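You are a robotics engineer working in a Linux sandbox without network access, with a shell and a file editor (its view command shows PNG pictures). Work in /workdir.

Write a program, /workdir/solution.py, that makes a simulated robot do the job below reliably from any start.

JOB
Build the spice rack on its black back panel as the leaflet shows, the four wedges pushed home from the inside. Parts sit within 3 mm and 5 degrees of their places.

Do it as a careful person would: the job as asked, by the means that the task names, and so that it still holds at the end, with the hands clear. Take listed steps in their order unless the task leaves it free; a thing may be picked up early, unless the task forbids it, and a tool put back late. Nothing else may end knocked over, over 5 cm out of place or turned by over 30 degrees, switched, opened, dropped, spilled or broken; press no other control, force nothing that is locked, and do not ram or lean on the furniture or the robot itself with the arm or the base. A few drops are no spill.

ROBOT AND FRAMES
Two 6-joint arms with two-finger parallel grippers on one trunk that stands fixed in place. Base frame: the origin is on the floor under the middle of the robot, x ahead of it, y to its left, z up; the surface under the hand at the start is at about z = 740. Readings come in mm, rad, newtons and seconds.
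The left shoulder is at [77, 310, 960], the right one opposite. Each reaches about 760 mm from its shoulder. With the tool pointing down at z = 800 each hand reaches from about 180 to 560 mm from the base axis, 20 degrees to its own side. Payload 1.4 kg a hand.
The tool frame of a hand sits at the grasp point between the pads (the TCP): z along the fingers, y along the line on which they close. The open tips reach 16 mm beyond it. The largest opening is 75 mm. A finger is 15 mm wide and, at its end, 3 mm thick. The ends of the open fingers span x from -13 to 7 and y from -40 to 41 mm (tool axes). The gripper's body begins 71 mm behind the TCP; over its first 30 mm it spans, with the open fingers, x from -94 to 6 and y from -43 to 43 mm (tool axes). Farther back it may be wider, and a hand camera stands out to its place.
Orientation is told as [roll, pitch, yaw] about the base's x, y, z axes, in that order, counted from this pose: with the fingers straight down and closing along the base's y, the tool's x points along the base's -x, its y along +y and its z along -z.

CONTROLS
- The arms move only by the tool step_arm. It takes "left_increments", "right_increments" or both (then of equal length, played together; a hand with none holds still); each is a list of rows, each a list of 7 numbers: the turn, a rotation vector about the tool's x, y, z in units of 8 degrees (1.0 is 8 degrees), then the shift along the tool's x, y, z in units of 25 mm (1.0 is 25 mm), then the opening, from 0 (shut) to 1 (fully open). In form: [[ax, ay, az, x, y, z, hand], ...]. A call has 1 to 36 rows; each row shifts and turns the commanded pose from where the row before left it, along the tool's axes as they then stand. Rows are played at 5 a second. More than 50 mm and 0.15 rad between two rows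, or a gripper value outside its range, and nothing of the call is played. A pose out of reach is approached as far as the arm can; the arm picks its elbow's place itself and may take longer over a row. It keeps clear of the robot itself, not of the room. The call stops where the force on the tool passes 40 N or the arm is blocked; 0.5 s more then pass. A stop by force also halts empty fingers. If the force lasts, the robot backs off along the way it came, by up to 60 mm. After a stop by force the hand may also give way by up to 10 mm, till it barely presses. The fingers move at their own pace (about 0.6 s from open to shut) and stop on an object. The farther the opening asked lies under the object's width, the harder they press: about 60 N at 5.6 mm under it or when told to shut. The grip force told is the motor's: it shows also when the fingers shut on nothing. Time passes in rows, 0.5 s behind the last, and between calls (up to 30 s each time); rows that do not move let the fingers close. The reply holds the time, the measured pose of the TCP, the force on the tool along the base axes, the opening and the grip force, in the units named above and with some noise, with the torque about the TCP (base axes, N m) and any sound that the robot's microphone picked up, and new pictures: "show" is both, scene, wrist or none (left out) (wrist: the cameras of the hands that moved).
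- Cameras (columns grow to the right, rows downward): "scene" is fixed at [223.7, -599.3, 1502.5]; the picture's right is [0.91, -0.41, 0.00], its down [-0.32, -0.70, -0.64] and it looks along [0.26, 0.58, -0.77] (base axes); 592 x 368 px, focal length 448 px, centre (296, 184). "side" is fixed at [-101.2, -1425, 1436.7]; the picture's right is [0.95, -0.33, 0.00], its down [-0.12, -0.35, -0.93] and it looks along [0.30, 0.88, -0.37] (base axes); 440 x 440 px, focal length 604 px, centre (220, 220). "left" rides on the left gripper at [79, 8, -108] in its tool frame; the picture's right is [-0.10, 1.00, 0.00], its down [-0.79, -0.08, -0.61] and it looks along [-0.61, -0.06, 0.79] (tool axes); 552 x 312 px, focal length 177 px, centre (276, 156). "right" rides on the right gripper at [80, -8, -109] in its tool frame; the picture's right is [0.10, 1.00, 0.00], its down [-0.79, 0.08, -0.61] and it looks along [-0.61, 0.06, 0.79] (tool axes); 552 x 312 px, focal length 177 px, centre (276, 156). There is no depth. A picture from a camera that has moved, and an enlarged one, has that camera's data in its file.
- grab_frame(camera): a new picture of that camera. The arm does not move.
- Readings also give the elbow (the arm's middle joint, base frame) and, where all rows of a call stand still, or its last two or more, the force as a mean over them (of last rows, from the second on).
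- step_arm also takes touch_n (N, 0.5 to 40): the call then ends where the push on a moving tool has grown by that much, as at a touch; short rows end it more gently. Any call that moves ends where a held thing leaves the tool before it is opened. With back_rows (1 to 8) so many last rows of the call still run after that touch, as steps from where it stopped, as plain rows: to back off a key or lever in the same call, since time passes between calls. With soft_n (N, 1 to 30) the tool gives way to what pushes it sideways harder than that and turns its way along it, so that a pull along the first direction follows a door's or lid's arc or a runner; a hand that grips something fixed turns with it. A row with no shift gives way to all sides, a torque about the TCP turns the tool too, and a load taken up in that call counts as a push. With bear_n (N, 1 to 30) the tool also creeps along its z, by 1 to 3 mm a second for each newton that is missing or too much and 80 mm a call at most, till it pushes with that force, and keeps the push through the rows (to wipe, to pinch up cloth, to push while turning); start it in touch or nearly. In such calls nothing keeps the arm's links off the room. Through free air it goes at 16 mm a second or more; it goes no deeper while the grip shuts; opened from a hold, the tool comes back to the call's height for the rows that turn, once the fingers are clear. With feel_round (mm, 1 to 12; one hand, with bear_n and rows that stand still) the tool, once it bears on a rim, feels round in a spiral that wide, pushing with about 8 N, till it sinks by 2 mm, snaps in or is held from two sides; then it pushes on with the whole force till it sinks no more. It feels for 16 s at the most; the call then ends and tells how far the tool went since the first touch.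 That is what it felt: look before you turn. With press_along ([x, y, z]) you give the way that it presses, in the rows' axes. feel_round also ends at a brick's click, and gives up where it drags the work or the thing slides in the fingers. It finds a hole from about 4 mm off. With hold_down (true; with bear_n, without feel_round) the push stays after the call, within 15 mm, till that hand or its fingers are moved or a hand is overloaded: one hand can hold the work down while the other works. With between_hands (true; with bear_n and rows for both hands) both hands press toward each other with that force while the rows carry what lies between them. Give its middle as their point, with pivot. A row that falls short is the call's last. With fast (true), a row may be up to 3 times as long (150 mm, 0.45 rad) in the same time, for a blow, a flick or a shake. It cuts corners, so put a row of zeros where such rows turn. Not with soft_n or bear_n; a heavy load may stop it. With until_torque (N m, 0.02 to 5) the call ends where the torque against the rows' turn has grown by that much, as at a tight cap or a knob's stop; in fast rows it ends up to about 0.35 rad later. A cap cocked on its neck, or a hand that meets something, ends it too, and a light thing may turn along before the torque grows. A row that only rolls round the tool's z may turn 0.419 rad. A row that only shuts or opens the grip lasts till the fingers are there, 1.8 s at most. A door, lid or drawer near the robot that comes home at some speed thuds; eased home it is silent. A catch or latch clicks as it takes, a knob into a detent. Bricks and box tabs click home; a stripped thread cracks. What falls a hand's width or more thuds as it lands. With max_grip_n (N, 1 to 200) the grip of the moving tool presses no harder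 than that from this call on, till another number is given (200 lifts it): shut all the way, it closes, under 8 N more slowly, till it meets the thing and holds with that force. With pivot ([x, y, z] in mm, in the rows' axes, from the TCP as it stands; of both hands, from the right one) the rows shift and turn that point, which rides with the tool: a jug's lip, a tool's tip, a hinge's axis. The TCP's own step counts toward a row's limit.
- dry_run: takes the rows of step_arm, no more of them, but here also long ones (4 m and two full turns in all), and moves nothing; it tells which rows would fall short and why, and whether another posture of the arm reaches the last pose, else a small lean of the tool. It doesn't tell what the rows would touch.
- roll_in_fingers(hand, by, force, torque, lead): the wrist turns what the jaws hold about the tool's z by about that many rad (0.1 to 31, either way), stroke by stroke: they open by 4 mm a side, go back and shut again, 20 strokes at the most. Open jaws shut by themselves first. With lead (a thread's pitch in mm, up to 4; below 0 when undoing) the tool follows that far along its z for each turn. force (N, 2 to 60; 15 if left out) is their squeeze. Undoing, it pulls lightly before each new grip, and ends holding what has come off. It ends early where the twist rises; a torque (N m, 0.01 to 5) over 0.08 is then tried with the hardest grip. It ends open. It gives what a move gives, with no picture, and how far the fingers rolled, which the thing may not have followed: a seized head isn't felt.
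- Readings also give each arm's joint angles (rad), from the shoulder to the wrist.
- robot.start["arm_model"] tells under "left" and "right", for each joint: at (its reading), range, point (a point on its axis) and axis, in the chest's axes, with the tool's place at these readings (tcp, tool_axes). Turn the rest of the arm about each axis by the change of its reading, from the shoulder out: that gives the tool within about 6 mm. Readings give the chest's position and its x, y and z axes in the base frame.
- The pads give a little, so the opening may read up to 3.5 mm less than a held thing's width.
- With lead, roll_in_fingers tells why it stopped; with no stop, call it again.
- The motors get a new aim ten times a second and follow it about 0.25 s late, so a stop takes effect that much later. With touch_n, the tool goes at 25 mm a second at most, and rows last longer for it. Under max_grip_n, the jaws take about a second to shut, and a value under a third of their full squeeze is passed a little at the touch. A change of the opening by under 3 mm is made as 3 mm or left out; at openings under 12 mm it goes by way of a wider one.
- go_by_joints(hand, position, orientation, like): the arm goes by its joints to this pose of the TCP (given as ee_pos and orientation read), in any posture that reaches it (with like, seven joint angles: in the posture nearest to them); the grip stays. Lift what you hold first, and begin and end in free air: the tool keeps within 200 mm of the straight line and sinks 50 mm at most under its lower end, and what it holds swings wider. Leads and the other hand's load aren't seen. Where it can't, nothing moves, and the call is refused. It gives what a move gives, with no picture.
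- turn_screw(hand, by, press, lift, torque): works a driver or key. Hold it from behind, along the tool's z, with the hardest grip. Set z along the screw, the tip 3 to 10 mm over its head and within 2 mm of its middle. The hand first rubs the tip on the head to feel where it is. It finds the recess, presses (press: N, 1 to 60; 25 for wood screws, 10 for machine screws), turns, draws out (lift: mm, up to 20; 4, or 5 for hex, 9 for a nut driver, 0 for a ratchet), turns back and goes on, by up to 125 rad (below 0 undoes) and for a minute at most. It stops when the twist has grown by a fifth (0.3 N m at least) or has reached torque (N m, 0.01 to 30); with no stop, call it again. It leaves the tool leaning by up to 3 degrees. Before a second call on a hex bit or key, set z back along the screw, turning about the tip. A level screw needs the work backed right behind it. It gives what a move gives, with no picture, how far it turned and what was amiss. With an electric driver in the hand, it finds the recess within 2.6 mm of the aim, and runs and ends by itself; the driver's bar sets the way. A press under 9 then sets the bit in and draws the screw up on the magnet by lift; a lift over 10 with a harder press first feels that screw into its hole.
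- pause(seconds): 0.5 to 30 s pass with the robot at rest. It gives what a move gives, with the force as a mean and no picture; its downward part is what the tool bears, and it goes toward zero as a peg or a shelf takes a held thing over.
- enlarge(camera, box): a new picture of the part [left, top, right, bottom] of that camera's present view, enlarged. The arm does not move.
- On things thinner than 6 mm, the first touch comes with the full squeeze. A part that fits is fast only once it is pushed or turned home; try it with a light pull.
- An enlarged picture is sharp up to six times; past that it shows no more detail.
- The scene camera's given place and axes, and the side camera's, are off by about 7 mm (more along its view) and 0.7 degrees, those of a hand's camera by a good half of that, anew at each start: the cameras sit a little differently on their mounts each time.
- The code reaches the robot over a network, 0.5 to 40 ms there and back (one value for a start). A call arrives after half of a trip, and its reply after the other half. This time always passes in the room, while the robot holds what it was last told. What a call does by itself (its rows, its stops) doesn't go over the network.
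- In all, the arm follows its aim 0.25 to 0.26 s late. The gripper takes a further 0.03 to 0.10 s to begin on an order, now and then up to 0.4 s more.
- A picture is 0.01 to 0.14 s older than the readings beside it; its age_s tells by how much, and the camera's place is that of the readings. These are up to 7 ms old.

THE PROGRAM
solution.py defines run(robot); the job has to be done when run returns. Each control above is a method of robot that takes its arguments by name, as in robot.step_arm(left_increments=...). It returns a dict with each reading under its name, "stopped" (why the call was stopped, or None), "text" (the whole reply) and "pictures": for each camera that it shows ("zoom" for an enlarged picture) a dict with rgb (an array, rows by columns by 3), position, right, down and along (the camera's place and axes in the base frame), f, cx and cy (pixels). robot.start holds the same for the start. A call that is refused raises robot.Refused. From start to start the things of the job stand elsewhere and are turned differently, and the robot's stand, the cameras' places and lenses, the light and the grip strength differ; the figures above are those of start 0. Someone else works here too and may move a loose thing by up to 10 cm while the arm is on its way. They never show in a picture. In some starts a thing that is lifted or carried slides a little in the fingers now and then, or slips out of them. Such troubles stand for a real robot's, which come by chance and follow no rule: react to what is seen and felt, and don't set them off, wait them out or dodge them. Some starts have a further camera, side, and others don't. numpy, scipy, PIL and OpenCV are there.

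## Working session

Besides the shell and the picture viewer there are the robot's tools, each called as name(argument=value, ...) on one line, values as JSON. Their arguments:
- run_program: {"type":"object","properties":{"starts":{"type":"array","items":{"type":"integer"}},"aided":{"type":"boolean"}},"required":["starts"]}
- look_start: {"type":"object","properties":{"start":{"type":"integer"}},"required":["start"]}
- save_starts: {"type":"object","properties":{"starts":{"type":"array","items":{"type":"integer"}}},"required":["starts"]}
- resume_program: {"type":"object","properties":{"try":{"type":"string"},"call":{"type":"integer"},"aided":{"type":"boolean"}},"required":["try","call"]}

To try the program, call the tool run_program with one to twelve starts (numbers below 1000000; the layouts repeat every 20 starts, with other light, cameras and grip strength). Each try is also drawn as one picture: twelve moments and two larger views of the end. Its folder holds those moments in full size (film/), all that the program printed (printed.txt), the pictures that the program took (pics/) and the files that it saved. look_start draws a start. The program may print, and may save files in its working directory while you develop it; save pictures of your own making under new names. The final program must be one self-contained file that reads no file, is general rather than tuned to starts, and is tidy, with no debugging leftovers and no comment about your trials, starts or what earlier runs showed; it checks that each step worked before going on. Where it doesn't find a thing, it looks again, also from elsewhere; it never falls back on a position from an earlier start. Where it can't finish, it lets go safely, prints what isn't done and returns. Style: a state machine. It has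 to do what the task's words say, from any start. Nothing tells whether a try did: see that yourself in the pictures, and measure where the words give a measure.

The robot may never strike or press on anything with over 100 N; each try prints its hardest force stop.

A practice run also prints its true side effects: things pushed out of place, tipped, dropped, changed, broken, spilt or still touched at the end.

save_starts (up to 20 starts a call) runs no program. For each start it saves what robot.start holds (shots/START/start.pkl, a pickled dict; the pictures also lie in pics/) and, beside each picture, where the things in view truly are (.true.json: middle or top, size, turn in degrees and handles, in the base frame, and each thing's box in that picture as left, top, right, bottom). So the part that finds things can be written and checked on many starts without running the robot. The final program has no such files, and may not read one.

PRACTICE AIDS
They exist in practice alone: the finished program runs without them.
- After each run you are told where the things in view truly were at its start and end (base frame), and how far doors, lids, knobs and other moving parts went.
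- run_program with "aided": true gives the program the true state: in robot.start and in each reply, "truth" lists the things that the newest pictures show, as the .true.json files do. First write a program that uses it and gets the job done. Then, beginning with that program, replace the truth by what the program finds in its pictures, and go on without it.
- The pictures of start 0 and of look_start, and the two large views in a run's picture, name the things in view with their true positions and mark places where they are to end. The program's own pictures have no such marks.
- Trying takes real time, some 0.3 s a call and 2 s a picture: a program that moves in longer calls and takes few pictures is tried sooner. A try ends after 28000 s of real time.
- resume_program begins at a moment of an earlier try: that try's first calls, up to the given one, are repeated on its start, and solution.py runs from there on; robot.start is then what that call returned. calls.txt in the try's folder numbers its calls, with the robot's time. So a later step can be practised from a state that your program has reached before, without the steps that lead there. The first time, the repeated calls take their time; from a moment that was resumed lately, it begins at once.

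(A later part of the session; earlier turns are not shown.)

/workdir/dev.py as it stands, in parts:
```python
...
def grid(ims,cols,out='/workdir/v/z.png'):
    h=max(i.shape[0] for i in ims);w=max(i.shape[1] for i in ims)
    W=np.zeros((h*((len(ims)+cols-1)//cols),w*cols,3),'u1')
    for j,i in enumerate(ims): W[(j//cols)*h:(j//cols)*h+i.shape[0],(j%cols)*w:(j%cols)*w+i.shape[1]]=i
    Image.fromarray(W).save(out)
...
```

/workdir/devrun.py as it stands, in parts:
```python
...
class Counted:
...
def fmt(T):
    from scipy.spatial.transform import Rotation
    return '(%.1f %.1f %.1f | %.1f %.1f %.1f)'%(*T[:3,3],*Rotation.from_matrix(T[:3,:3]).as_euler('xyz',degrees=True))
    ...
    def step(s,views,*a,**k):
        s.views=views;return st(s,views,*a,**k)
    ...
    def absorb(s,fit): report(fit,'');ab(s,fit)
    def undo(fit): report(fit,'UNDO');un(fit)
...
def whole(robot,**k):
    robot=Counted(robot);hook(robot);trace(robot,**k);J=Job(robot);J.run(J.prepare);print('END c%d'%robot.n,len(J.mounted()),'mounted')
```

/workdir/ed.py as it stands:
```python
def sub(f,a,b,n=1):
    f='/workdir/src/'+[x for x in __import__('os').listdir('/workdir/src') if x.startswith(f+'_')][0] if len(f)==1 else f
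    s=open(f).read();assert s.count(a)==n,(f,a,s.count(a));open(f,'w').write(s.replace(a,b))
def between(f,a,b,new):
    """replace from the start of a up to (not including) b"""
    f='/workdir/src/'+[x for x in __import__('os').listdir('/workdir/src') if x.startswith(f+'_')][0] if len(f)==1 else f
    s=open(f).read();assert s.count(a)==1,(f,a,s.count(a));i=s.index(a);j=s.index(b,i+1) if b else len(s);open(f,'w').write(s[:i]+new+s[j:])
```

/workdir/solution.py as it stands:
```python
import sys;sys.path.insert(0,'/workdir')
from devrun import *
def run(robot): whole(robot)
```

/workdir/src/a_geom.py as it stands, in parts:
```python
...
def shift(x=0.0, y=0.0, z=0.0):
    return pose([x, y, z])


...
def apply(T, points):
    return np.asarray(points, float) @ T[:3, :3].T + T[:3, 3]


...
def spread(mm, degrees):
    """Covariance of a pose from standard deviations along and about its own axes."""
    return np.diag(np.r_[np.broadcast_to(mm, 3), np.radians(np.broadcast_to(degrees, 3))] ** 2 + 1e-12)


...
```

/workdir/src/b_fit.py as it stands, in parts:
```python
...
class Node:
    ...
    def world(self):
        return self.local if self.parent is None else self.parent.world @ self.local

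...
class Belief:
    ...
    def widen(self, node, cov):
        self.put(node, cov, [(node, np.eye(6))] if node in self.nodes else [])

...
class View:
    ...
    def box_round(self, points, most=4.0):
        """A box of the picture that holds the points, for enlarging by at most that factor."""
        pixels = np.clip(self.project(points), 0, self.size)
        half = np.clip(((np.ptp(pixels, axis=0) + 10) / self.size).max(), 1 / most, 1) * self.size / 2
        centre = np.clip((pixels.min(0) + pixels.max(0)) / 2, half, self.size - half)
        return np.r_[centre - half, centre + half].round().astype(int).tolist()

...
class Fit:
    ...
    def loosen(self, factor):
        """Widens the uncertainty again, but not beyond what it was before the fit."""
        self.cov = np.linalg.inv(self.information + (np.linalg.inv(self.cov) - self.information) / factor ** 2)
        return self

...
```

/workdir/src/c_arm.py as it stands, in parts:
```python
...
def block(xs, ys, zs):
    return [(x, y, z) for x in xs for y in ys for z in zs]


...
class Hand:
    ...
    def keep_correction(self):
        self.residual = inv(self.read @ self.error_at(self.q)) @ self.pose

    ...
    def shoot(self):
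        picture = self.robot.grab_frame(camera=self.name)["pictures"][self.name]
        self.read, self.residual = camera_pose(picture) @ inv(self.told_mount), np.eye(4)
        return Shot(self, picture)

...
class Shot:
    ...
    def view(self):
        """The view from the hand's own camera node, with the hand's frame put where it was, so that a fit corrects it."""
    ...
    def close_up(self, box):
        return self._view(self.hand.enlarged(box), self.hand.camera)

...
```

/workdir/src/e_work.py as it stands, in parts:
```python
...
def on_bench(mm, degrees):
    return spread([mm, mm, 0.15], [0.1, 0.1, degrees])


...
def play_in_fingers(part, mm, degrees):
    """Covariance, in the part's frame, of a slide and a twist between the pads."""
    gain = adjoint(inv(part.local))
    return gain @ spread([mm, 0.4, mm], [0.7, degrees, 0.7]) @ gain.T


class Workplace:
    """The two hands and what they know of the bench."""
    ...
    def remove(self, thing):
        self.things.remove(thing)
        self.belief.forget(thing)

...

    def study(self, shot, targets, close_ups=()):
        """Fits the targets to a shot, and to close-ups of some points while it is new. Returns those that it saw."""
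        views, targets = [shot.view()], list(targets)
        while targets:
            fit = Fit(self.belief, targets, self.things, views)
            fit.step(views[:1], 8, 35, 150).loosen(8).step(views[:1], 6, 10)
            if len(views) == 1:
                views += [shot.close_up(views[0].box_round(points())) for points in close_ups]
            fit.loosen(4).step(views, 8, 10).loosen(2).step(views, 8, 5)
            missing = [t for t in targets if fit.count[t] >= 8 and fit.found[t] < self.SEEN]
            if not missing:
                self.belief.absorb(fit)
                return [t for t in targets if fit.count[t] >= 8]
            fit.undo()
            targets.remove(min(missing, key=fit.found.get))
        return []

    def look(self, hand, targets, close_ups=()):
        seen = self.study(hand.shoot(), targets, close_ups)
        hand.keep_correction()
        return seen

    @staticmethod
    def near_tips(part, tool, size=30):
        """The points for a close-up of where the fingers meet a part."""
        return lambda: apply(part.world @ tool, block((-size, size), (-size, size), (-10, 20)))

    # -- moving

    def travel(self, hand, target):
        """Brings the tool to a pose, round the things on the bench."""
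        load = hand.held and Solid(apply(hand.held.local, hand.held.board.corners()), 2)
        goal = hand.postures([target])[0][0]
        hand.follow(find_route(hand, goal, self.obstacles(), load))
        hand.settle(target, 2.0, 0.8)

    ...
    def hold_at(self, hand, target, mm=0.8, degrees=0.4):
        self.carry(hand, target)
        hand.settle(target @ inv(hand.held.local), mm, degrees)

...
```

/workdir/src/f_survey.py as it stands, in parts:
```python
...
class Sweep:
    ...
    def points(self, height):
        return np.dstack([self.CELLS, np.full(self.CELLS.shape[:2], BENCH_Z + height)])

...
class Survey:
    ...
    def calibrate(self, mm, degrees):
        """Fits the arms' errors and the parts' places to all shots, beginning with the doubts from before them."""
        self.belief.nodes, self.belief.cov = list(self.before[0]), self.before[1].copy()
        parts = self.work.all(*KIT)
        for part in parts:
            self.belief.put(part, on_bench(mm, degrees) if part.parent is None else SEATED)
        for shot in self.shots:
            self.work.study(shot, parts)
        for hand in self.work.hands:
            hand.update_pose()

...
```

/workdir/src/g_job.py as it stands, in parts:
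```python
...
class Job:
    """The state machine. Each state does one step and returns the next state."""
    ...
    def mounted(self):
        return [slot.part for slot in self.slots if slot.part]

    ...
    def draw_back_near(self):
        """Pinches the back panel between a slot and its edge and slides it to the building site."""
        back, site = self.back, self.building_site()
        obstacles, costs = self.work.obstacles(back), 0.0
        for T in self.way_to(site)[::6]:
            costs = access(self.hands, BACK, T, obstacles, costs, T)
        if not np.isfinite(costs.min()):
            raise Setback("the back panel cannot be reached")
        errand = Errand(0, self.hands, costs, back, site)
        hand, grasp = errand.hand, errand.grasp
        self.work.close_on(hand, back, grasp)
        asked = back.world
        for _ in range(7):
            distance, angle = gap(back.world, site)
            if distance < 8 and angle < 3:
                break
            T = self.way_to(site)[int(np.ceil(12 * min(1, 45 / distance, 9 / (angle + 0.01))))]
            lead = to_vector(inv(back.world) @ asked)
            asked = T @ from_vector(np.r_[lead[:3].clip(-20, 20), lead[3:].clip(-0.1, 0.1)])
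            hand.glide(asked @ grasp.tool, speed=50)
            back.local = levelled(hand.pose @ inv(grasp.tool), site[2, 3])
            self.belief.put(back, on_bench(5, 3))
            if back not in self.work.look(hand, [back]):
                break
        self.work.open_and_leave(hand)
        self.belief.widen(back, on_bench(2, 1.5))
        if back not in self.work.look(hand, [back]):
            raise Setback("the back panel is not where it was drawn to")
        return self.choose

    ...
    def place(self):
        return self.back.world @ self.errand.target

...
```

run_program(starts=[0,10,3])

```text
start 0: the program ran to its end; ended at 236 s after 203 calls; force stops 0; side effects: spice shelf is still touched; picture: runs/024_start0/film.png
truly, at the start (base frame, mm): spice rack back middle [499.0, -40.0, 746.0], turned -95.0 degrees; birch side panel middle [500.0, 210.0, 795.0], turned 0.0 degrees; white shelf strip middle [500.0, -215.0, 776.0], turned 0.0 degrees; oak guard rail middle [328.0, 114.0, 744.0], turned 103.0 degrees; walnut wedge middle [645.0, 256.0, 751.0], turned 160.0 degrees; walnut wedge middle [620.0, 310.0, 751.0], turned -15.0 degrees; birch side panel middle [500.0, 155.0, 795.0], turned 0.0 degrees; white shelf strip middle [500.0, -270.0, 776.0], turned 0.0 degrees; oak guard rail middle [309.0, -202.0, 744.0], turned -82.0 degrees; walnut wedge middle [488.0, -335.0, 751.0], turned -18.0 degrees; walnut wedge middle [647.0, -79.0, 751.0], turned 67.0 degrees; black divider middle [500.0, 265.0, 776.0], turned 0.0 degrees; green rocker switch middle [360.0, 510.0, 760.0], turned -90.0 degrees; white rocker switch middle [440.0, 510.0, 760.0], turned -90.0 degrees; clear fuse cover middle [335.0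, 630.0, 752.0], turned -90.0 degrees; yellow rocker switch middle [520.0, 510.0, 760.0], turned -90.0 degrees
truly, at the end (base frame, mm): spice rack back middle [417.0, -34.0, 746.0], turned -92.0 degrees; birch side panel middle [421.0, 64.0, 790.0], turned -2.0 degrees; white shelf strip middle [500.0, -215.0, 776.0], turned 0.0 degrees; oak guard rail middle [411.0, 337.0, 744.0], turned -179.0 degrees; walnut wedge middle [645.0, 256.0, 751.0], turned 160.0 degrees; walnut wedge middle [620.0, 310.0, 751.0], turned -15.0 degrees; birch side panel middle [414.0, -136.0, 790.0], turned -2.0 degrees; white shelf strip middle [343.0, -30.0, 812.0], turned 88.0 degrees; oak guard rail middle [395.0, -351.0, 744.0], turned 150.0 degrees; walnut wedge middle [488.0, -335.0, 751.0], turned -18.0 degrees; walnut wedge middle [647.0, -79.0, 751.0], turned 67.0 degrees; black divider middle [500.0, 265.0, 776.0], turned 0.0 degrees; green rocker switch middle [360.0, 510.0, 760.0], turned -90.0 degrees; white rocker switch middle [440.0, 510.0, 760.0], turned -90.0 degrees; clear fuse cover middle [335.0, 630.0, 752.0], turned -90.0 degrees; yellow rocker switch middle [520.0, 510.0, 760.0], turned -90.0 degrees
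-20 turn0 tilt8 cost 1.0 from (500.2 209.3 795.4 | -0.1 -0.1 -0.0) SLOT (-100.0 0.0 43.5 | 0.0 0.0 90.0)
pick_up c104
  look14 c109  side 0.77/153 | moved side 0.9/0.1 f 1.0/0.0
  look15 c113  side 0.77/158 | moved f 0.8/0.0
line_up c116
  look16 c119  side 1.00/34 back 0.69/143 | moved side 0.5/0.7 f 0.9/0.1 back 1.6/0.2
  look17 c124  side 0.99/93 back 0.81/333 | moved f 0.8/0.1
insert c124
   stroke 1 (-0.1 0.4 1.6 | 0.0 0.2 0.0) Fz 1.0 w 11.6
   stroke 1 (-1.7 2.5 1.0 | 0.8 0.4 -0.2) Fz 2.1 w 11.6
   stroke 1 (-2.2 1.7 2.3 | 0.2 0.8 -0.0) Fz 5.7 w 11.6
   stroke 1 (-1.0 0.4 -0.4 | 0.0 0.4 -0.1) Fz -0.8 w 11.6
   stroke 1 (-1.7 -0.4 -0.9 | 0.1 0.4 -0.2) Fz 5.8 w 11.6
release c133
  look18 c139  back 0.85/329 side 0.97/210 | moved back 1.8/0.2
off by [-0.1 -0.   0.4  0.1  0.1  0. ]
choose c139 0s -> pick_up left side u-20 turn0 tilt24 cost 2.8 from (500.5 154.2 795.2 | -0.1 -0.0 -0.2) SLOT (100.0 0.0 43.5 | 0.0 0.0 90.0)
pick_up c139
  look19 c143  side 0.85/136 | moved side 0.7/0.0 f 1.1/0.2
  look20 c149  side 0.73/100 | moved 
line_up c154
  look21 c157  side 0.97/34 back 0.86/50 side 0.75/44 | moved side 3.8/3.7 f 1.1/0.1 back 1.0/0.5
  look22 c162  side 0.97/107 back 0.87/124 side 0.73/71 | moved 
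insert c162
   stroke 1 (-2.0 1.9 0.5 | 0.2 0.3 -0.1) Fz 1.1 w 11.6
   stroke 1 (-3.7 5.1 -2.6 | 0.8 1.0 -0.2) Fz 0.1 w 11.6
   stroke 1 (-4.2 5.4 -1.7 | 0.9 0.7 -0.8) Fz 0.1 w 11.6
   stroke 1 (-4.4 4.4 -2.8 | 0.8 0.7 -0.8) Fz 1.3 w 11.6
   stroke 1 (-5.2 4.1 -2.3 | 0.8 1.2 -0.8) Fz 8.3 w 11.6
release c170
  look23 c176  back 0.74/167 side 0.65/62 side 0.99/159 | moved back 3.0/1.4 side 0.8/1.0 f 0.9/0.1
off by [-0.4 -0.6  0.4  1.   0.   0.1]
choose c176 2s -> pick_up right shelf u-48 turn0 tilt8 cost 0.8 from (500.3 -270.8 776.3 | -0.2 -0.0 0.0) SLOT (0.0 -75.0 36.0 | 0.0 0.0 180.0)
pick_up c176
  look24 c181  shelf 0.94/143 | moved shelf 1.0/0.3
  look25 c185  shelf 0.96/142 | moved 
line_up c189
  look26 c192  shelf 0.92/38 back 0.77/35 side 0.57/28 side 0.95/58 | moved shelf 5.8/1.1 f 0.8/0.1 back 1.8/0.3
  look27 c197  shelf 0.83/104 back 0.52/111 side 0.50/120 side 0.94/144 | moved f 0.8/0.1
insert c197
   stroke 1 (0.7 -0.1 -0.1 | 0.2 -0.1 0.1) Fz -0.5 w 8.7
   stroke 1 (0.5 -0.8 1.9 | 0.3 -0.3 -0.1) Fz 5.9 w 8.7
   stroke 1 (-0.4 -0.3 8.7 | 0.3 -0.2 -0.1) Fz 25.5 w 8.7
   stroke 10 (-0.5 -0.0 8.5 | -0.1 0.1 -0.1) Fz 24.8 w 8.7
   stroke 10 (-1.5 -0.3 8.3 | 0.0 0.4 -0.2) Fz 24.8 w 8.7
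Setback: a shelf does not go in
recover c203
END c203 2 mounted

start 10: the program ran to its end; ended at 190 s after 164 calls; force stops 0; side effects: spice shelf is still touched; picture: runs/024_start10/film.png
truly, at the start (base frame, mm): spice rack back middle [382.0, -19.0, 746.0], turned -89.0 degrees; birch side panel middle [400.0, 210.0, 795.0], turned 0.0 degrees; white shelf strip middle [400.0, -215.0, 776.0], turned 0.0 degrees; oak guard rail middle [226.0, 82.0, 744.0], turned -95.0 degrees; walnut wedge middle [501.0, 310.0, 751.0], turned -164.0 degrees; walnut wedge middle [210.0, 279.0, 751.0], turned 101.0 degrees; birch side panel middle [400.0, 155.0, 795.0], turned 0.0 degrees; white shelf strip middle [400.0, -270.0, 776.0], turned 0.0 degrees; oak guard rail middle [218.0, -194.0, 744.0], turned -96.0 degrees; walnut wedge middle [317.0, -353.0, 751.0], turned 88.0 degrees; walnut wedge middle [519.0, -359.0, 751.0], turned -128.0 degrees; black divider middle [400.0, 265.0, 776.0], turned 0.0 degrees; leaflet middle [643.0, 41.0, 873.0], turned -92.0 degrees; green plug middle [282.0, -521.0, 747.0], turned 0.0 degrees; white rocker switch middle [340.0, 510.0, 760.0], turned -90.0 degrees; green plug middle [327.0, -521.0, 747.0], turned 0.0 degrees
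truly, at the end (base frame, mm): spice rack back middle [378.0, -11.0, 746.0], turned -90.0 degrees; birch side panel middle [379.0, 89.0, 790.0], turned 0.0 degrees; white shelf strip middle [393.0, -10.0, 812.0], turned 90.0 degrees; oak guard rail middle [226.0, 82.0, 744.0], turned -95.0 degrees; walnut wedge middle [501.0, 310.0, 751.0], turned -164.0 degrees; walnut wedge middle [210.0, 279.0, 751.0], turned 101.0 degrees; birch side panel middle [377.0, -111.0, 790.0], turned 0.0 degrees; white shelf strip middle [303.0, -11.0, 782.0], turned 90.0 degrees; oak guard rail middle [218.0, -194.0, 744.0], turned -96.0 degrees; walnut wedge middle [317.0, -353.0, 751.0], turned 88.0 degrees; walnut wedge middle [519.0, -359.0, 751.0], turned -128.0 degrees; black divider middle [400.0, 265.0, 776.0], turned 0.0 degrees; leaflet middle [643.0, 41.0, 873.0], turned -92.0 degrees; green rocker switch middle [260.0, 510.0, 760.0], turned -90.0 degrees; yellow rocker switch middle [420.0, 510.0, 760.0], turned -90.0 degrees; clear fuse cover middle [235.0, 630.0, 752.0], turned -90.0 degrees
0 turn0 tilt16 cost 1.6 from (400.6 154.8 794.3 | -0.1 -0.2 0.1) SLOT (100.0 0.0 43.5 | 0.0 0.0 90.0)
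pick_up c71
  look6 c75  side 0.91/119 | moved 
  look7 c81  side 0.93/123 | moved f 0.8/0.0
line_up c87
  look8 c90  side 1.00/35 back 0.88/43 side 0.94/33 | moved f 0.8/0.1
  look9 c94  side 0.98/90 back 0.76/124 side 0.94/47 | moved 
insert c94
   stroke 1 (-1.3 0.3 0.6 | 0.3 0.0 -0.2) Fz 0.4 w 11.5
   stroke 1 (-4.3 4.9 -2.5 | 0.9 0.7 -0.3) Fz -0.8 w 11.5
   stroke 1 (-4.3 6.2 0.1 | 1.2 0.3 -0.9) Fz -0.3 w 11.5
   stroke 1 (-4.4 4.1 -1.4 | 0.8 0.7 -1.1) Fz 0.8 w 11.5
   stroke 1 (-4.6 4.4 -1.0 | 1.0 0.8 -1.1) Fz 5.3 w 11.5
release c103
  look10 c109  back 0.63/158 side 0.90/40 side 0.99/171 | moved back 4.2/1.4
off by [-0.2  0.   0.4 -0.   0.2  0. ]
choose c109 1s -> pick_up right shelf u-48 turn0 tilt8 cost 0.7 from (400.5 -270.1 776.3 | -0.1 -0.1 0.0) SLOT (0.0 -75.0 36.0 | 0.0 0.0 180.0)
pick_up c109
  look11 c114  shelf 0.94/143 | moved shelf 0.7/0.1 f 0.8/0.1
  look12 c117  shelf 0.97/144 | moved 
line_up c120
  look13 c123  shelf 0.88/26 back 0.90/42 side 0.97/29 side 0.94/53 | moved shelf 0.8/0.1 f 1.1/0.2 back 1.6/0.1
  look14 c128  shelf 0.83/63 back 0.89/94 side 0.70/112 side 0.96/123 | moved shelf 1.5/0.8
insert c128
   stroke 1 (0.8 -0.8 0.5 | -0.4 -0.2 -0.0) Fz 1.2 w 8.6
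   stroke 1 (1.0 -0.4 0.9 | -0.3 -0.2 0.1) Fz 2.0 w 8.6
   stroke 1 (-0.5 -0.1 3.7 | -0.3 0.0 0.1) Fz 9.3 w 8.6
   stroke 10 (0.3 -0.2 0.6 | -0.6 0.1 0.2) Fz 3.5 w 8.6
   stroke 1 (-1.4 0.0 -1.3 | -0.2 -0.0 0.1) Fz 8.3 w 8.6
release c135
  look15 c141  back 0.94/145 side 0.76/79 side 0.99/140 shelf 0.72/173 | moved f 0.8/0.2
off by [-0.2  0.5  0.3  0.3 -0.1 -0.1]
choose c141 1s -> pick_up right shelf u-48 turn0 tilt8 cost 0.8 from (400.3 -215.1 776.3 | 0.1 -0.2 0.0) SLOT (0.0 15.0 36.0 | 0.0 0.0 180.0)
pick_up c141
  look16 c145  shelf 0.94/142 | moved shelf 0.8/0.1
  look17 c148  shelf 0.94/143 | moved 
line_up c151
  look18 c154  shelf 0.96/23 back 0.88/56 side 0.93/14 side 0.91/35 shelf 1.00/35 | moved shelf 1.1/0.5 back 1.6/0.2
  look19 c158  shelf 0.88/64 back 0.86/111 side 1.00/55 side 0.94/120 shelf 0.95/119 | moved 
insert c158
   stroke 1 (1.2 -0.7 2.0 | -0.1 0.1 0.1) Fz 1.0 w 8.6
   stroke 1 (0.6 -1.2 1.9 | -0.0 0.1 -0.0) Fz 0.9 w 8.6
   stroke 1 (0.4 -0.9 5.2 | -0.2 0.2 0.0) Fz 9.2 w 8.6
   stroke 10 (0.4 -1.0 5.2 | -0.2 0.2 -0.0) Fz 7.9 w 8.6
   stroke 10 (0.6 -0.8 5.1 | -0.3 0.2 0.0) Fz 7.6 w 8.6
Setback: a shelf does not go in
recover c164
END c164 3 mounted

start 3: the program ran to its end; ended at 202 s after 178 calls; force stops 0; side effects: spice shelf is still touched; picture: runs/024_start3/film.png
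truly, at the start (base frame, mm): spice rack back middle [462.0, -14.0, 746.0], turned -91.0 degrees; birch side panel middle [450.0, 210.0, 795.0], turned 0.0 degrees; white shelf strip middle [450.0, -215.0, 776.0], turned 0.0 degrees; oak guard rail middle [278.0, 142.0, 744.0], turned -87.0 degrees; walnut wedge middle [289.0, 347.0, 751.0], turned 77.0 degrees; walnut wedge middle [591.0, 291.0, 751.0], turned -119.0 degrees; birch side panel middle [450.0, 155.0, 795.0], turned 0.0 degrees; white shelf strip middle [450.0, -270.0, 776.0], turned 0.0 degrees; oak guard rail middle [275.0, -205.0, 744.0], turned -84.0 degrees; walnut wedge middle [581.0, -181.0, 751.0], turned -6.0 degrees; walnut wedge middle [452.0, -393.0, 751.0], turned -31.0 degrees; black divider middle [450.0, 265.0, 776.0], turned 0.0 degrees; green rocker switch middle [310.0, 510.0, 760.0], turned -90.0 degrees; white rocker switch middle [390.0, 510.0, 760.0], turned -90.0 degrees; clear fuse cover middle [285.0, 630.0, 752.0], turned -90.0 degrees; yellow rocker switch middle [470.0, 510.0, 760.0], turned -90.0 degrees
truly, at the end (base frame, mm): spice rack back middle [412.0, -30.0, 746.0], turned -92.0 degrees; birch side panel middle [416.0, 69.0, 790.0], turned -2.0 degrees; white shelf strip middle [427.0, -29.0, 812.0], turned 88.0 degrees; oak guard rail middle [278.0, 142.0, 744.0], turned -87.0 degrees; walnut wedge middle [289.0, 347.0, 751.0], turned 77.0 degrees; walnut wedge middle [591.0, 291.0, 751.0], turned -119.0 degrees; birch side panel middle [408.0, -130.0, 790.0], turned -2.0 degrees; white shelf strip middle [337.0, -28.0, 782.0], turned 88.0 degrees; oak guard rail middle [275.0, -205.0, 744.0], turned -84.0 degrees; walnut wedge middle [581.0, -181.0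, 751.0], turned -6.0 degrees; walnut wedge middle [452.0, -393.0, 751.0], turned -31.0 degrees; black divider middle [450.0, 265.0, 776.0], turned 0.0 degrees; green rocker switch middle [310.0, 510.0, 760.0], turned -90.0 degrees; white rocker switch middle [390.0, 510.0, 760.0], turned -90.0 degrees; leaflet middle [736.0, -58.0, 873.0], turned -87.0 degrees; yellow rocker switch middle [470.0, 510.0, 760.0], turned -90.0 degrees
u-20 turn0 tilt24 cost 2.7 from (450.0 154.5 793.9 | -0.1 -0.0 0.0) SLOT (100.0 0.0 43.5 | 0.0 0.0 90.0)
pick_up c83
  look11 c87  side 0.80/231 | moved side 1.7/0.2 f 0.9/0.3
  look12 c91  side 0.75/110 | moved side 0.7/0.1
line_up c95
  look13 c98  side 0.82/38 back 0.79/43 side 0.86/42 | moved side 3.9/3.5 f 1.1/0.2 back 1.3/0.3
  look14 c103  side 0.98/116 back 0.74/123 side 0.74/61 | moved f 1.0/0.0
insert c103
   stroke 1 (-2.4 1.8 -0.2 | 0.4 0.4 -0.1) Fz 0.4 w 11.5
   stroke 1 (-2.4 4.9 -1.8 | 0.9 0.4 -0.1) Fz 1.0 w 11.5
   stroke 1 (-2.7 5.1 -1.2 | 1.0 0.4 -0.7) Fz 0.2 w 11.5
   stroke 1 (-3.8 3.2 -2.4 | 0.6 0.8 -0.6) Fz -0.3 w 11.5
   stroke 1 (-4.7 3.4 -1.8 | 0.5 1.0 -0.8) Fz 5.7 w 11.5
release c111
  look15 c117  back 0.58/157 side 0.91/46 side 0.99/147 | moved back 3.4/1.3 side 0.7/0.8 f 0.8/0.1
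off by [-0.3 -0.3  0.6  0.7  0.4  0.2]
choose c117 2s -> pick_up right shelf u-48 turn0 tilt8 cost 0.8 from (449.9 -270.6 776.3 | -0.0 -0.1 0.0) SLOT (0.0 -75.0 36.0 | 0.0 0.0 180.0)
pick_up c117
  look16 c122  shelf 0.96/140 | moved f 1.2/0.0
  look17 c127  shelf 0.96/145 | moved 
line_up c130
  look18 c133  shelf 0.96/24 back 0.97/35 side 0.86/29 side 0.98/55 | moved shelf 1.4/0.3 f 0.9/0.1 back 2.2/0.3
  look19 c137  shelf 0.93/60 back 0.99/108 side 0.89/115 side 1.00/130 | moved 
insert c137
   stroke 1 (0.3 -0.3 0.5 | 0.2 -0.0 0.1) Fz 0.5 w 8.7
   stroke 1 (0.1 0.3 0.2 | 0.0 -0.1 0.1) Fz 1.5 w 8.7
   stroke 1 (-0.3 -0.4 0.3 | 0.1 -0.0 -0.0) Fz 1.7 w 8.7
   stroke 1 (-0.8 1.0 -0.9 | -0.0 0.2 0.2) Fz 11.0 w 8.7
release c145
  look20 c151  back 0.92/137 side 0.91/76 side 1.00/145 shelf 0.84/141 | moved 
off by [-0.2 -0.1  0.2 -0.1  0.  -0. ]
choose c151 1s -> pick_up right shelf u-48 turn0 tilt8 cost 0.9 from (449.8 -215.5 776.2 | 0.1 -0.1 -0.0) SLOT (0.0 15.0 36.0 | 0.0 0.0 180.0)
pick_up c151
  look21 c155  shelf 0.96/135 | moved f 0.8/0.1
  look22 c158  shelf 0.95/138 | moved 
line_up c162
  look23 c165  shelf 1.00/23 back 0.84/50 side 0.87/15 side 0.92/36 shelf 0.88/32 | moved back 1.6/0.2
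  look24 c169  shelf 0.92/61 back 0.83/111 side 0.97/66 side 0.95/124 shelf 0.95/116 | moved shelf 1.8/0.9
insert c169
   stroke 1 (0.9 -0.4 1.9 | -0.3 -0.2 0.1) Fz 1.3 w 8.7
   stroke 1 (0.8 -0.5 1.6 | -0.2 -0.1 0.1) Fz 0.6 w 8.7
   stroke 1 (0.4 0.0 6.9 | -0.5 -0.1 0.2) Fz 12.4 w 8.7
   stroke 10 (0.2 -0.5 6.6 | -0.3 0.3 -0.1) Fz 10.5 w 8.7
   stroke 10 (0.0 -0.7 6.4 | -0.2 0.4 -0.0) Fz 8.1 w 8.7
Setback: a shelf does not go in
recover c178
END c178 3 mounted
```

```bash
cd /workdir && cat > show.py <<'E'
from dev import *
d=glob.glob(f'/workdir/runs/{sys.argv[1]}*')[0];ims=[];raw='-r' in sys.argv;k=2 if '-2' in sys.argv else 1
for n in [a for a in sys.argv[2:] if a[0]!='-']:
    im=np.array(Image.open(f'{d}/L/{n}.png'));t=[im[y:y+312,x:x+552][::-1,::-1].copy() for y in range(0,im.shape[0],312) for x in range(0,im.shape[1],552)]
    t=[cv2.resize(x,None,fx=k,fy=k,interpolation=cv2.INTER_CUBIC) for x in t if x.any()];cv2.putText(t[0],n,(3,14),0,.5,(255,255,0),1);ims+=t
grid(ims,3 if k==1 else 2)
E
python3 show.py 024_start3 19 24; cp v/z.png v/y.png; python3 show.py 024_start0 26 27; python3 -c "
from dev import *
grid([np.array(Image.open(f)) for f in ('v/y.png','v/z.png')],1)"
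```

```text
(no output)
```

View /workdir/v/z.png

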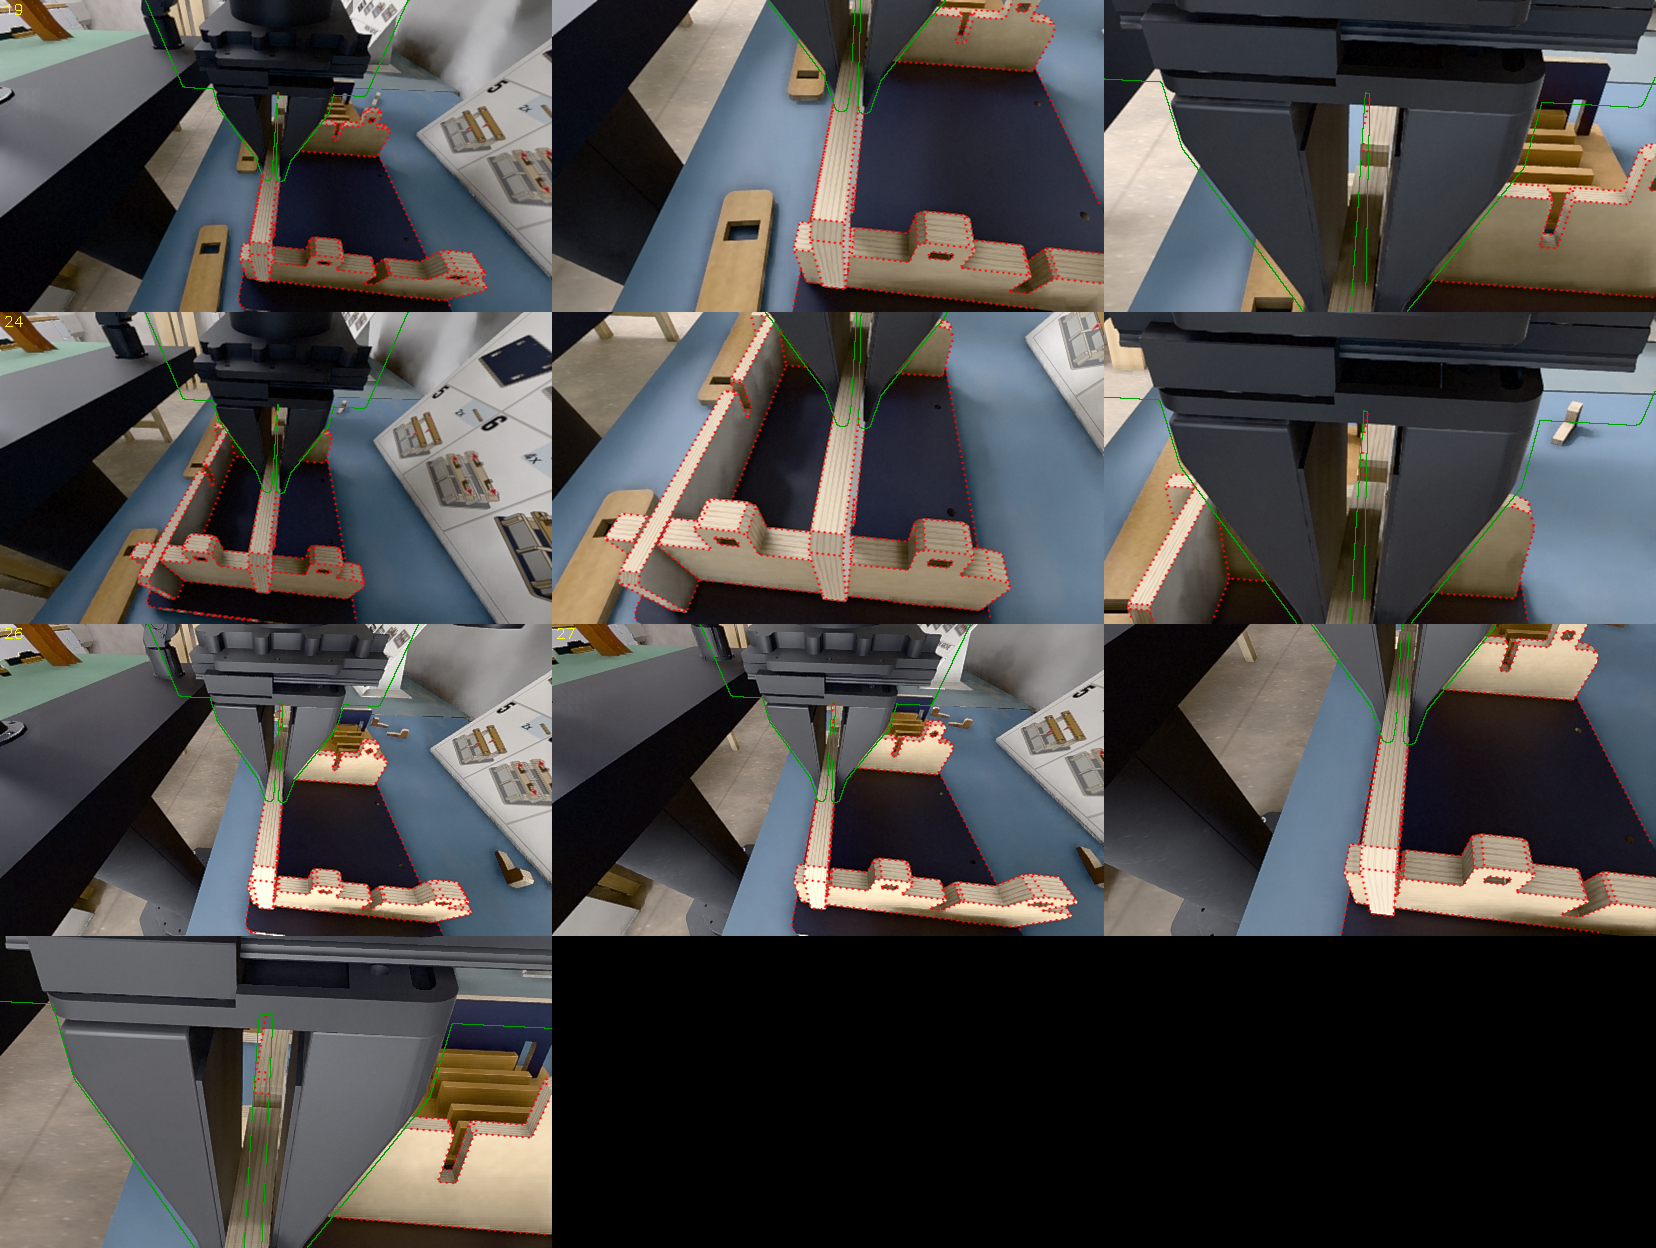

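```bash
cd /workdir
python3 - <<'E'
from ed import *
between('e','''    def study(self, shot''','''    @staticmethod''','''    def study(self, shots, targets, close_ups=()):
        """Fits the targets to a shot from one hand or from each, and to close-ups of some points while the shots
        are new. Returns the targets that it saw."""
        wide, near, targets = [shot.view() for shot in shots], None, list(targets)
        while targets:
            fit = Fit(self.belief, targets, self.things, wide)
            fit.step(wide, 8, 35, 150).loosen(8).step(wide, 6, 10)
            near = near or [shot.close_up(view.box_round(points())) for shot, view in zip(shots, wide) for points in close_ups]
            fit.loosen(4).step(wide + near, 8, 10).loosen(2).step(wide + near, 8, 5)
            missing = [t for t in targets if fit.count[t] >= 8 and fit.found[t] < self.SEEN]
            if not missing:
                self.belief.absorb(fit)
                return [t for t in targets if fit.count[t] >= 8]
            fit.undo()
            targets.remove(min(missing, key=fit.found.get))
        return []

    def look(self, hands, targets, close_ups=()):
        seen = self.study([hand.shoot() for hand in hands], targets, close_ups)
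        for hand in hands:
            hand.keep_correction()
        return seen

''')
import re
for f in ('src/e_work.py','src/g_job.py'):
    s=open(f).read();s=s.replace('look(hand, ','look([hand], ');open(f,'w').write(s)
sub('f','study(shot, parts)','study([shot], parts)')
E
cat > exp1.py <<'E'
import sys;sys.path.insert(0,'/workdir')
from devrun import *
def run(robot):
    ins=Job.insert
    def insert(J):
        if J.errand.part.board is not SHELF: return ins(J)
        W=J.work;h=J.errand.hand;part=J.errand.part;o=W.hands[h is W.hands[0]]
        c=J.place()[:3,3]
        W.travel(o,shift(c[0]+40,c[1]+o.side*235,925)@rot('z',-o.side*95)@DOWN)
        sides=J.mounted()
        cu=[lambda w=w:apply(J.place(),block((w*75,w*125),(-25,25),(0,65))) for w in(-1,1)]
        def look(tag,q=True):
            QUIET[0]=q
            W.belief.widen(part,play_in_fingers(part,.4,.4));W.belief.widen(J.back,on_bench(1,.5))
            for s in sides: W.belief.widen(s,spread([.1,.2,.1],[.7,.02,.05]))
            pre=inv(J.place())@part.world
            W.look([h,o],[part,J.back]+sides,cu);QUIET[0]=False
            r=inv(J.place())@part.world
            ends=[apply(inv(s.world)@part.world,[np.sign(apply(inv(part.world),s.world[:3,3])[0])*100,0,-30]) for s in sides]
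            print(tag,'pre',fmt(pre),'vis',fmt(r),'joints x',[round(e[1],1) for e in ends],'y',[round(e[0]+75,1) for e in ends],'Fz',h.force[2],'w',h.width)
        look('first',False)
        for dx,dy in [(0,0),(1,0),(-1,0),(0,1),(0,-1),(1.6,0),(-1.6,0),(0,1.6),(0,-1.6),(2.5,0),(0,2.5)]:
            print('--',dx,dy)
            W.hold_at(h,J.place()@shift(dx,dy,66),.5,.3)
            car(W,h,J.place()@shift(dx,dy,36),speed=30);look(' at36')
            car(W,h,J.place()@shift(dx,dy,25),speed=20);look(' at25',dx!=1.6)
            car(W,h,J.place()@shift(0,0,66),speed=40);look(' up  ')
        return None
    car=Workplace.carry
    Job.insert=insert
    whole(robot,keep=False)
E
cp exp1.py solution.py
```

```text
(no output)
```

run_program(starts=[10])

```text
start 10: the program ran to its end; ended at 126 s after 100 calls; force stops 0; side effects: spice side is still touched; picture: runs/025_start10/film.png
truly, at the start (base frame, mm): spice rack back middle [382.0, -19.0, 746.0], turned -89.0 degrees; birch side panel middle [400.0, 210.0, 795.0], turned 0.0 degrees; white shelf strip middle [400.0, -215.0, 776.0], turned 0.0 degrees; oak guard rail middle [226.0, 82.0, 744.0], turned -95.0 degrees; walnut wedge middle [501.0, 310.0, 751.0], turned -164.0 degrees; walnut wedge middle [210.0, 279.0, 751.0], turned 101.0 degrees; birch side panel middle [400.0, 155.0, 795.0], turned 0.0 degrees; white shelf strip middle [400.0, -270.0, 776.0], turned 0.0 degrees; oak guard rail middle [218.0, -194.0, 744.0], turned -96.0 degrees; walnut wedge middle [317.0, -353.0, 751.0], turned 88.0 degrees; walnut wedge middle [519.0, -359.0, 751.0], turned -128.0 degrees; black divider middle [400.0, 265.0, 776.0], turned 0.0 degrees; leaflet middle [643.0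, 41.0, 873.0], turned -92.0 degrees; green plug middle [282.0, -521.0, 747.0], turned 0.0 degrees; white rocker switch middle [340.0, 510.0, 760.0], turned -90.0 degrees; green plug middle [327.0, -521.0, 747.0], turned 0.0 degrees
truly, at the end (base frame, mm): spice rack back middle [381.0, -16.0, 746.0], turned -89.0 degrees; birch side panel middle [380.0, 84.0, 790.0], turned 1.0 degrees; white shelf strip middle [400.0, -215.0, 776.0], turned 0.0 degrees; oak guard rail middle [226.0, 82.0, 744.0], turned -95.0 degrees; walnut wedge middle [501.0, 310.0, 751.0], turned -164.0 degrees; walnut wedge middle [210.0, 279.0, 751.0], turned 101.0 degrees; birch side panel middle [384.0, -114.0, 801.0], turned 1.0 degrees; white shelf strip middle [400.0, -270.0, 776.0], turned 0.0 degrees; oak guard rail middle [218.0, -194.0, 744.0], turned -96.0 degrees; walnut wedge middle [317.0, -353.0, 751.0], turned 88.0 degrees; walnut wedge middle [519.0, -359.0, 751.0], turned -128.0 degrees; black divider middle [400.0, 265.0, 776.0], turned 0.0 degrees; green plug middle [282.0, -521.0, 747.0], turned 0.0 degrees; green plug middle [327.0, -521.0, 747.0], turned 0.0 degrees; blue plug middle [242.0, -521.0, 747.0], turned 0.0 degrees; blue plug middle [197.0, -521.0, 747.0], turned 0.0 degrees
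survey c4
  survey 42s ba 1.6/-0.0 si 1.3/-0.1 sh 0.5/-0.0 ra 0.6/0.1 we 1.8/-0.7 we 2.3/-0.2 si 1.1/-0.0 sh 0.6/-0.1 ra 2.2/-0.5 we 0.6/-1.8 we 0.4/0.1 di 1.0/-0.1
choose c37 3s -> pick_up left side u-20 turn0 tilt8 cost 1.0 from (400.7 210.1 793.9 | -0.1 -0.0 -0.1) SLOT (-100.0 0.0 43.5 | 0.0 0.0 90.0)
pick_up c37
  look1 c42  side 0.79/126 | moved side 0.8/0.2
  look2 c46  side 0.72/128 | moved 
line_up c51
  look3 c53  side 1.00/35 back 0.98/122 | moved side 0.8/0.3
  look4 c57  side 0.99/84 back 0.94/265 | moved 
insert c57
   stroke 1 (-0.4 0.5 0.5 | -0.1 -0.1 -0.1) Fz 2.4 w 11.5
   stroke 1 (-2.9 2.4 -1.7 | 0.6 0.4 -0.1) Fz -1.3 w 11.5
   stroke 1 (-2.6 3.0 -1.5 | 0.6 0.2 -0.1) Fz -1.0 w 11.5
   stroke 1 (-2.0 1.5 -1.9 | 0.3 0.4 -0.4) Fz -0.1 w 11.5
   stroke 1 (-2.6 1.3 -0.1 | 0.1 0.6 -0.5) Fz 7.9 w 11.5
release c65
  look5 c71  back 0.84/249 side 0.99/183 | moved back 2.4/0.3 f 1.0/0.1
off by [-0.  -0.1  0.2 -0.   0.1 -0. ]
choose c71 1s -> pick_up left side u-20 turn0 tilt16 cost 1.6 from (400.8 155.2 794.2 | -0.1 -0.2 -0.0) SLOT (100.0 0.0 43.5 | 0.0 0.0 90.0)
pick_up c71
  look6 c75  side 0.90/118 | moved 
  look7 c78  side 0.93/122 | moved 
line_up c84
  look8 c87  side 0.97/38 back 0.77/43 side 0.97/31 | moved 
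  look9 c91  side 0.99/92 back 0.75/123 side 0.94/51 | moved 
insert c91
   stroke 1 (-0.7 1.5 0.1 | 0.3 0.0 -0.3) Fz 1.2 w 11.5
   stroke 1 (-1.5 1.9 0.0 | 0.2 -0.0 -0.5) Fz 2.0 w 11.5
   stroke 1 (-1.1 2.8 2.9 | 0.5 0.0 -0.3) Fz 5.8 w 11.5
   stroke 1 (-1.3 1.4 6.0 | -0.0 0.2 -0.5) Fz 10.4 w 11.5
   stroke 10 (-0.5 1.8 6.4 | 0.3 -0.2 -0.3) Fz 10.1 w 11.5
   stroke 10 (-0.6 1.8 6.7 | 0.0 -0.2 -0.3) Fz 11.9 w 11.5
Setback: a side panel does not go in
recover c100
END c100 1 mounted
```

```bash
cd /workdir; ls; wc -l src/*
```

```text
__pycache__
dev.py
devrun.py
ed.py
exp1.py
fing.py
fing2.py
geo.py
job0.py
kcal.pkl
kcal.py
kcal2.py
kin.py
lay.py
lib0.py
mock.py
pics
plan_all.py
rect.py
runs
sheet.py
shots
show.py
solution.py
src
start0
sv.py
t1.py
t2.py
t3.py
t4.py
t5.py
v
  209 src/a_geom.py
  295 src/b_fit.py
  309 src/c_arm.py
  196 src/d_plan.py
  183 src/e_work.py
  230 src/f_survey.py
  363 src/g_job.py
 1785 total
```

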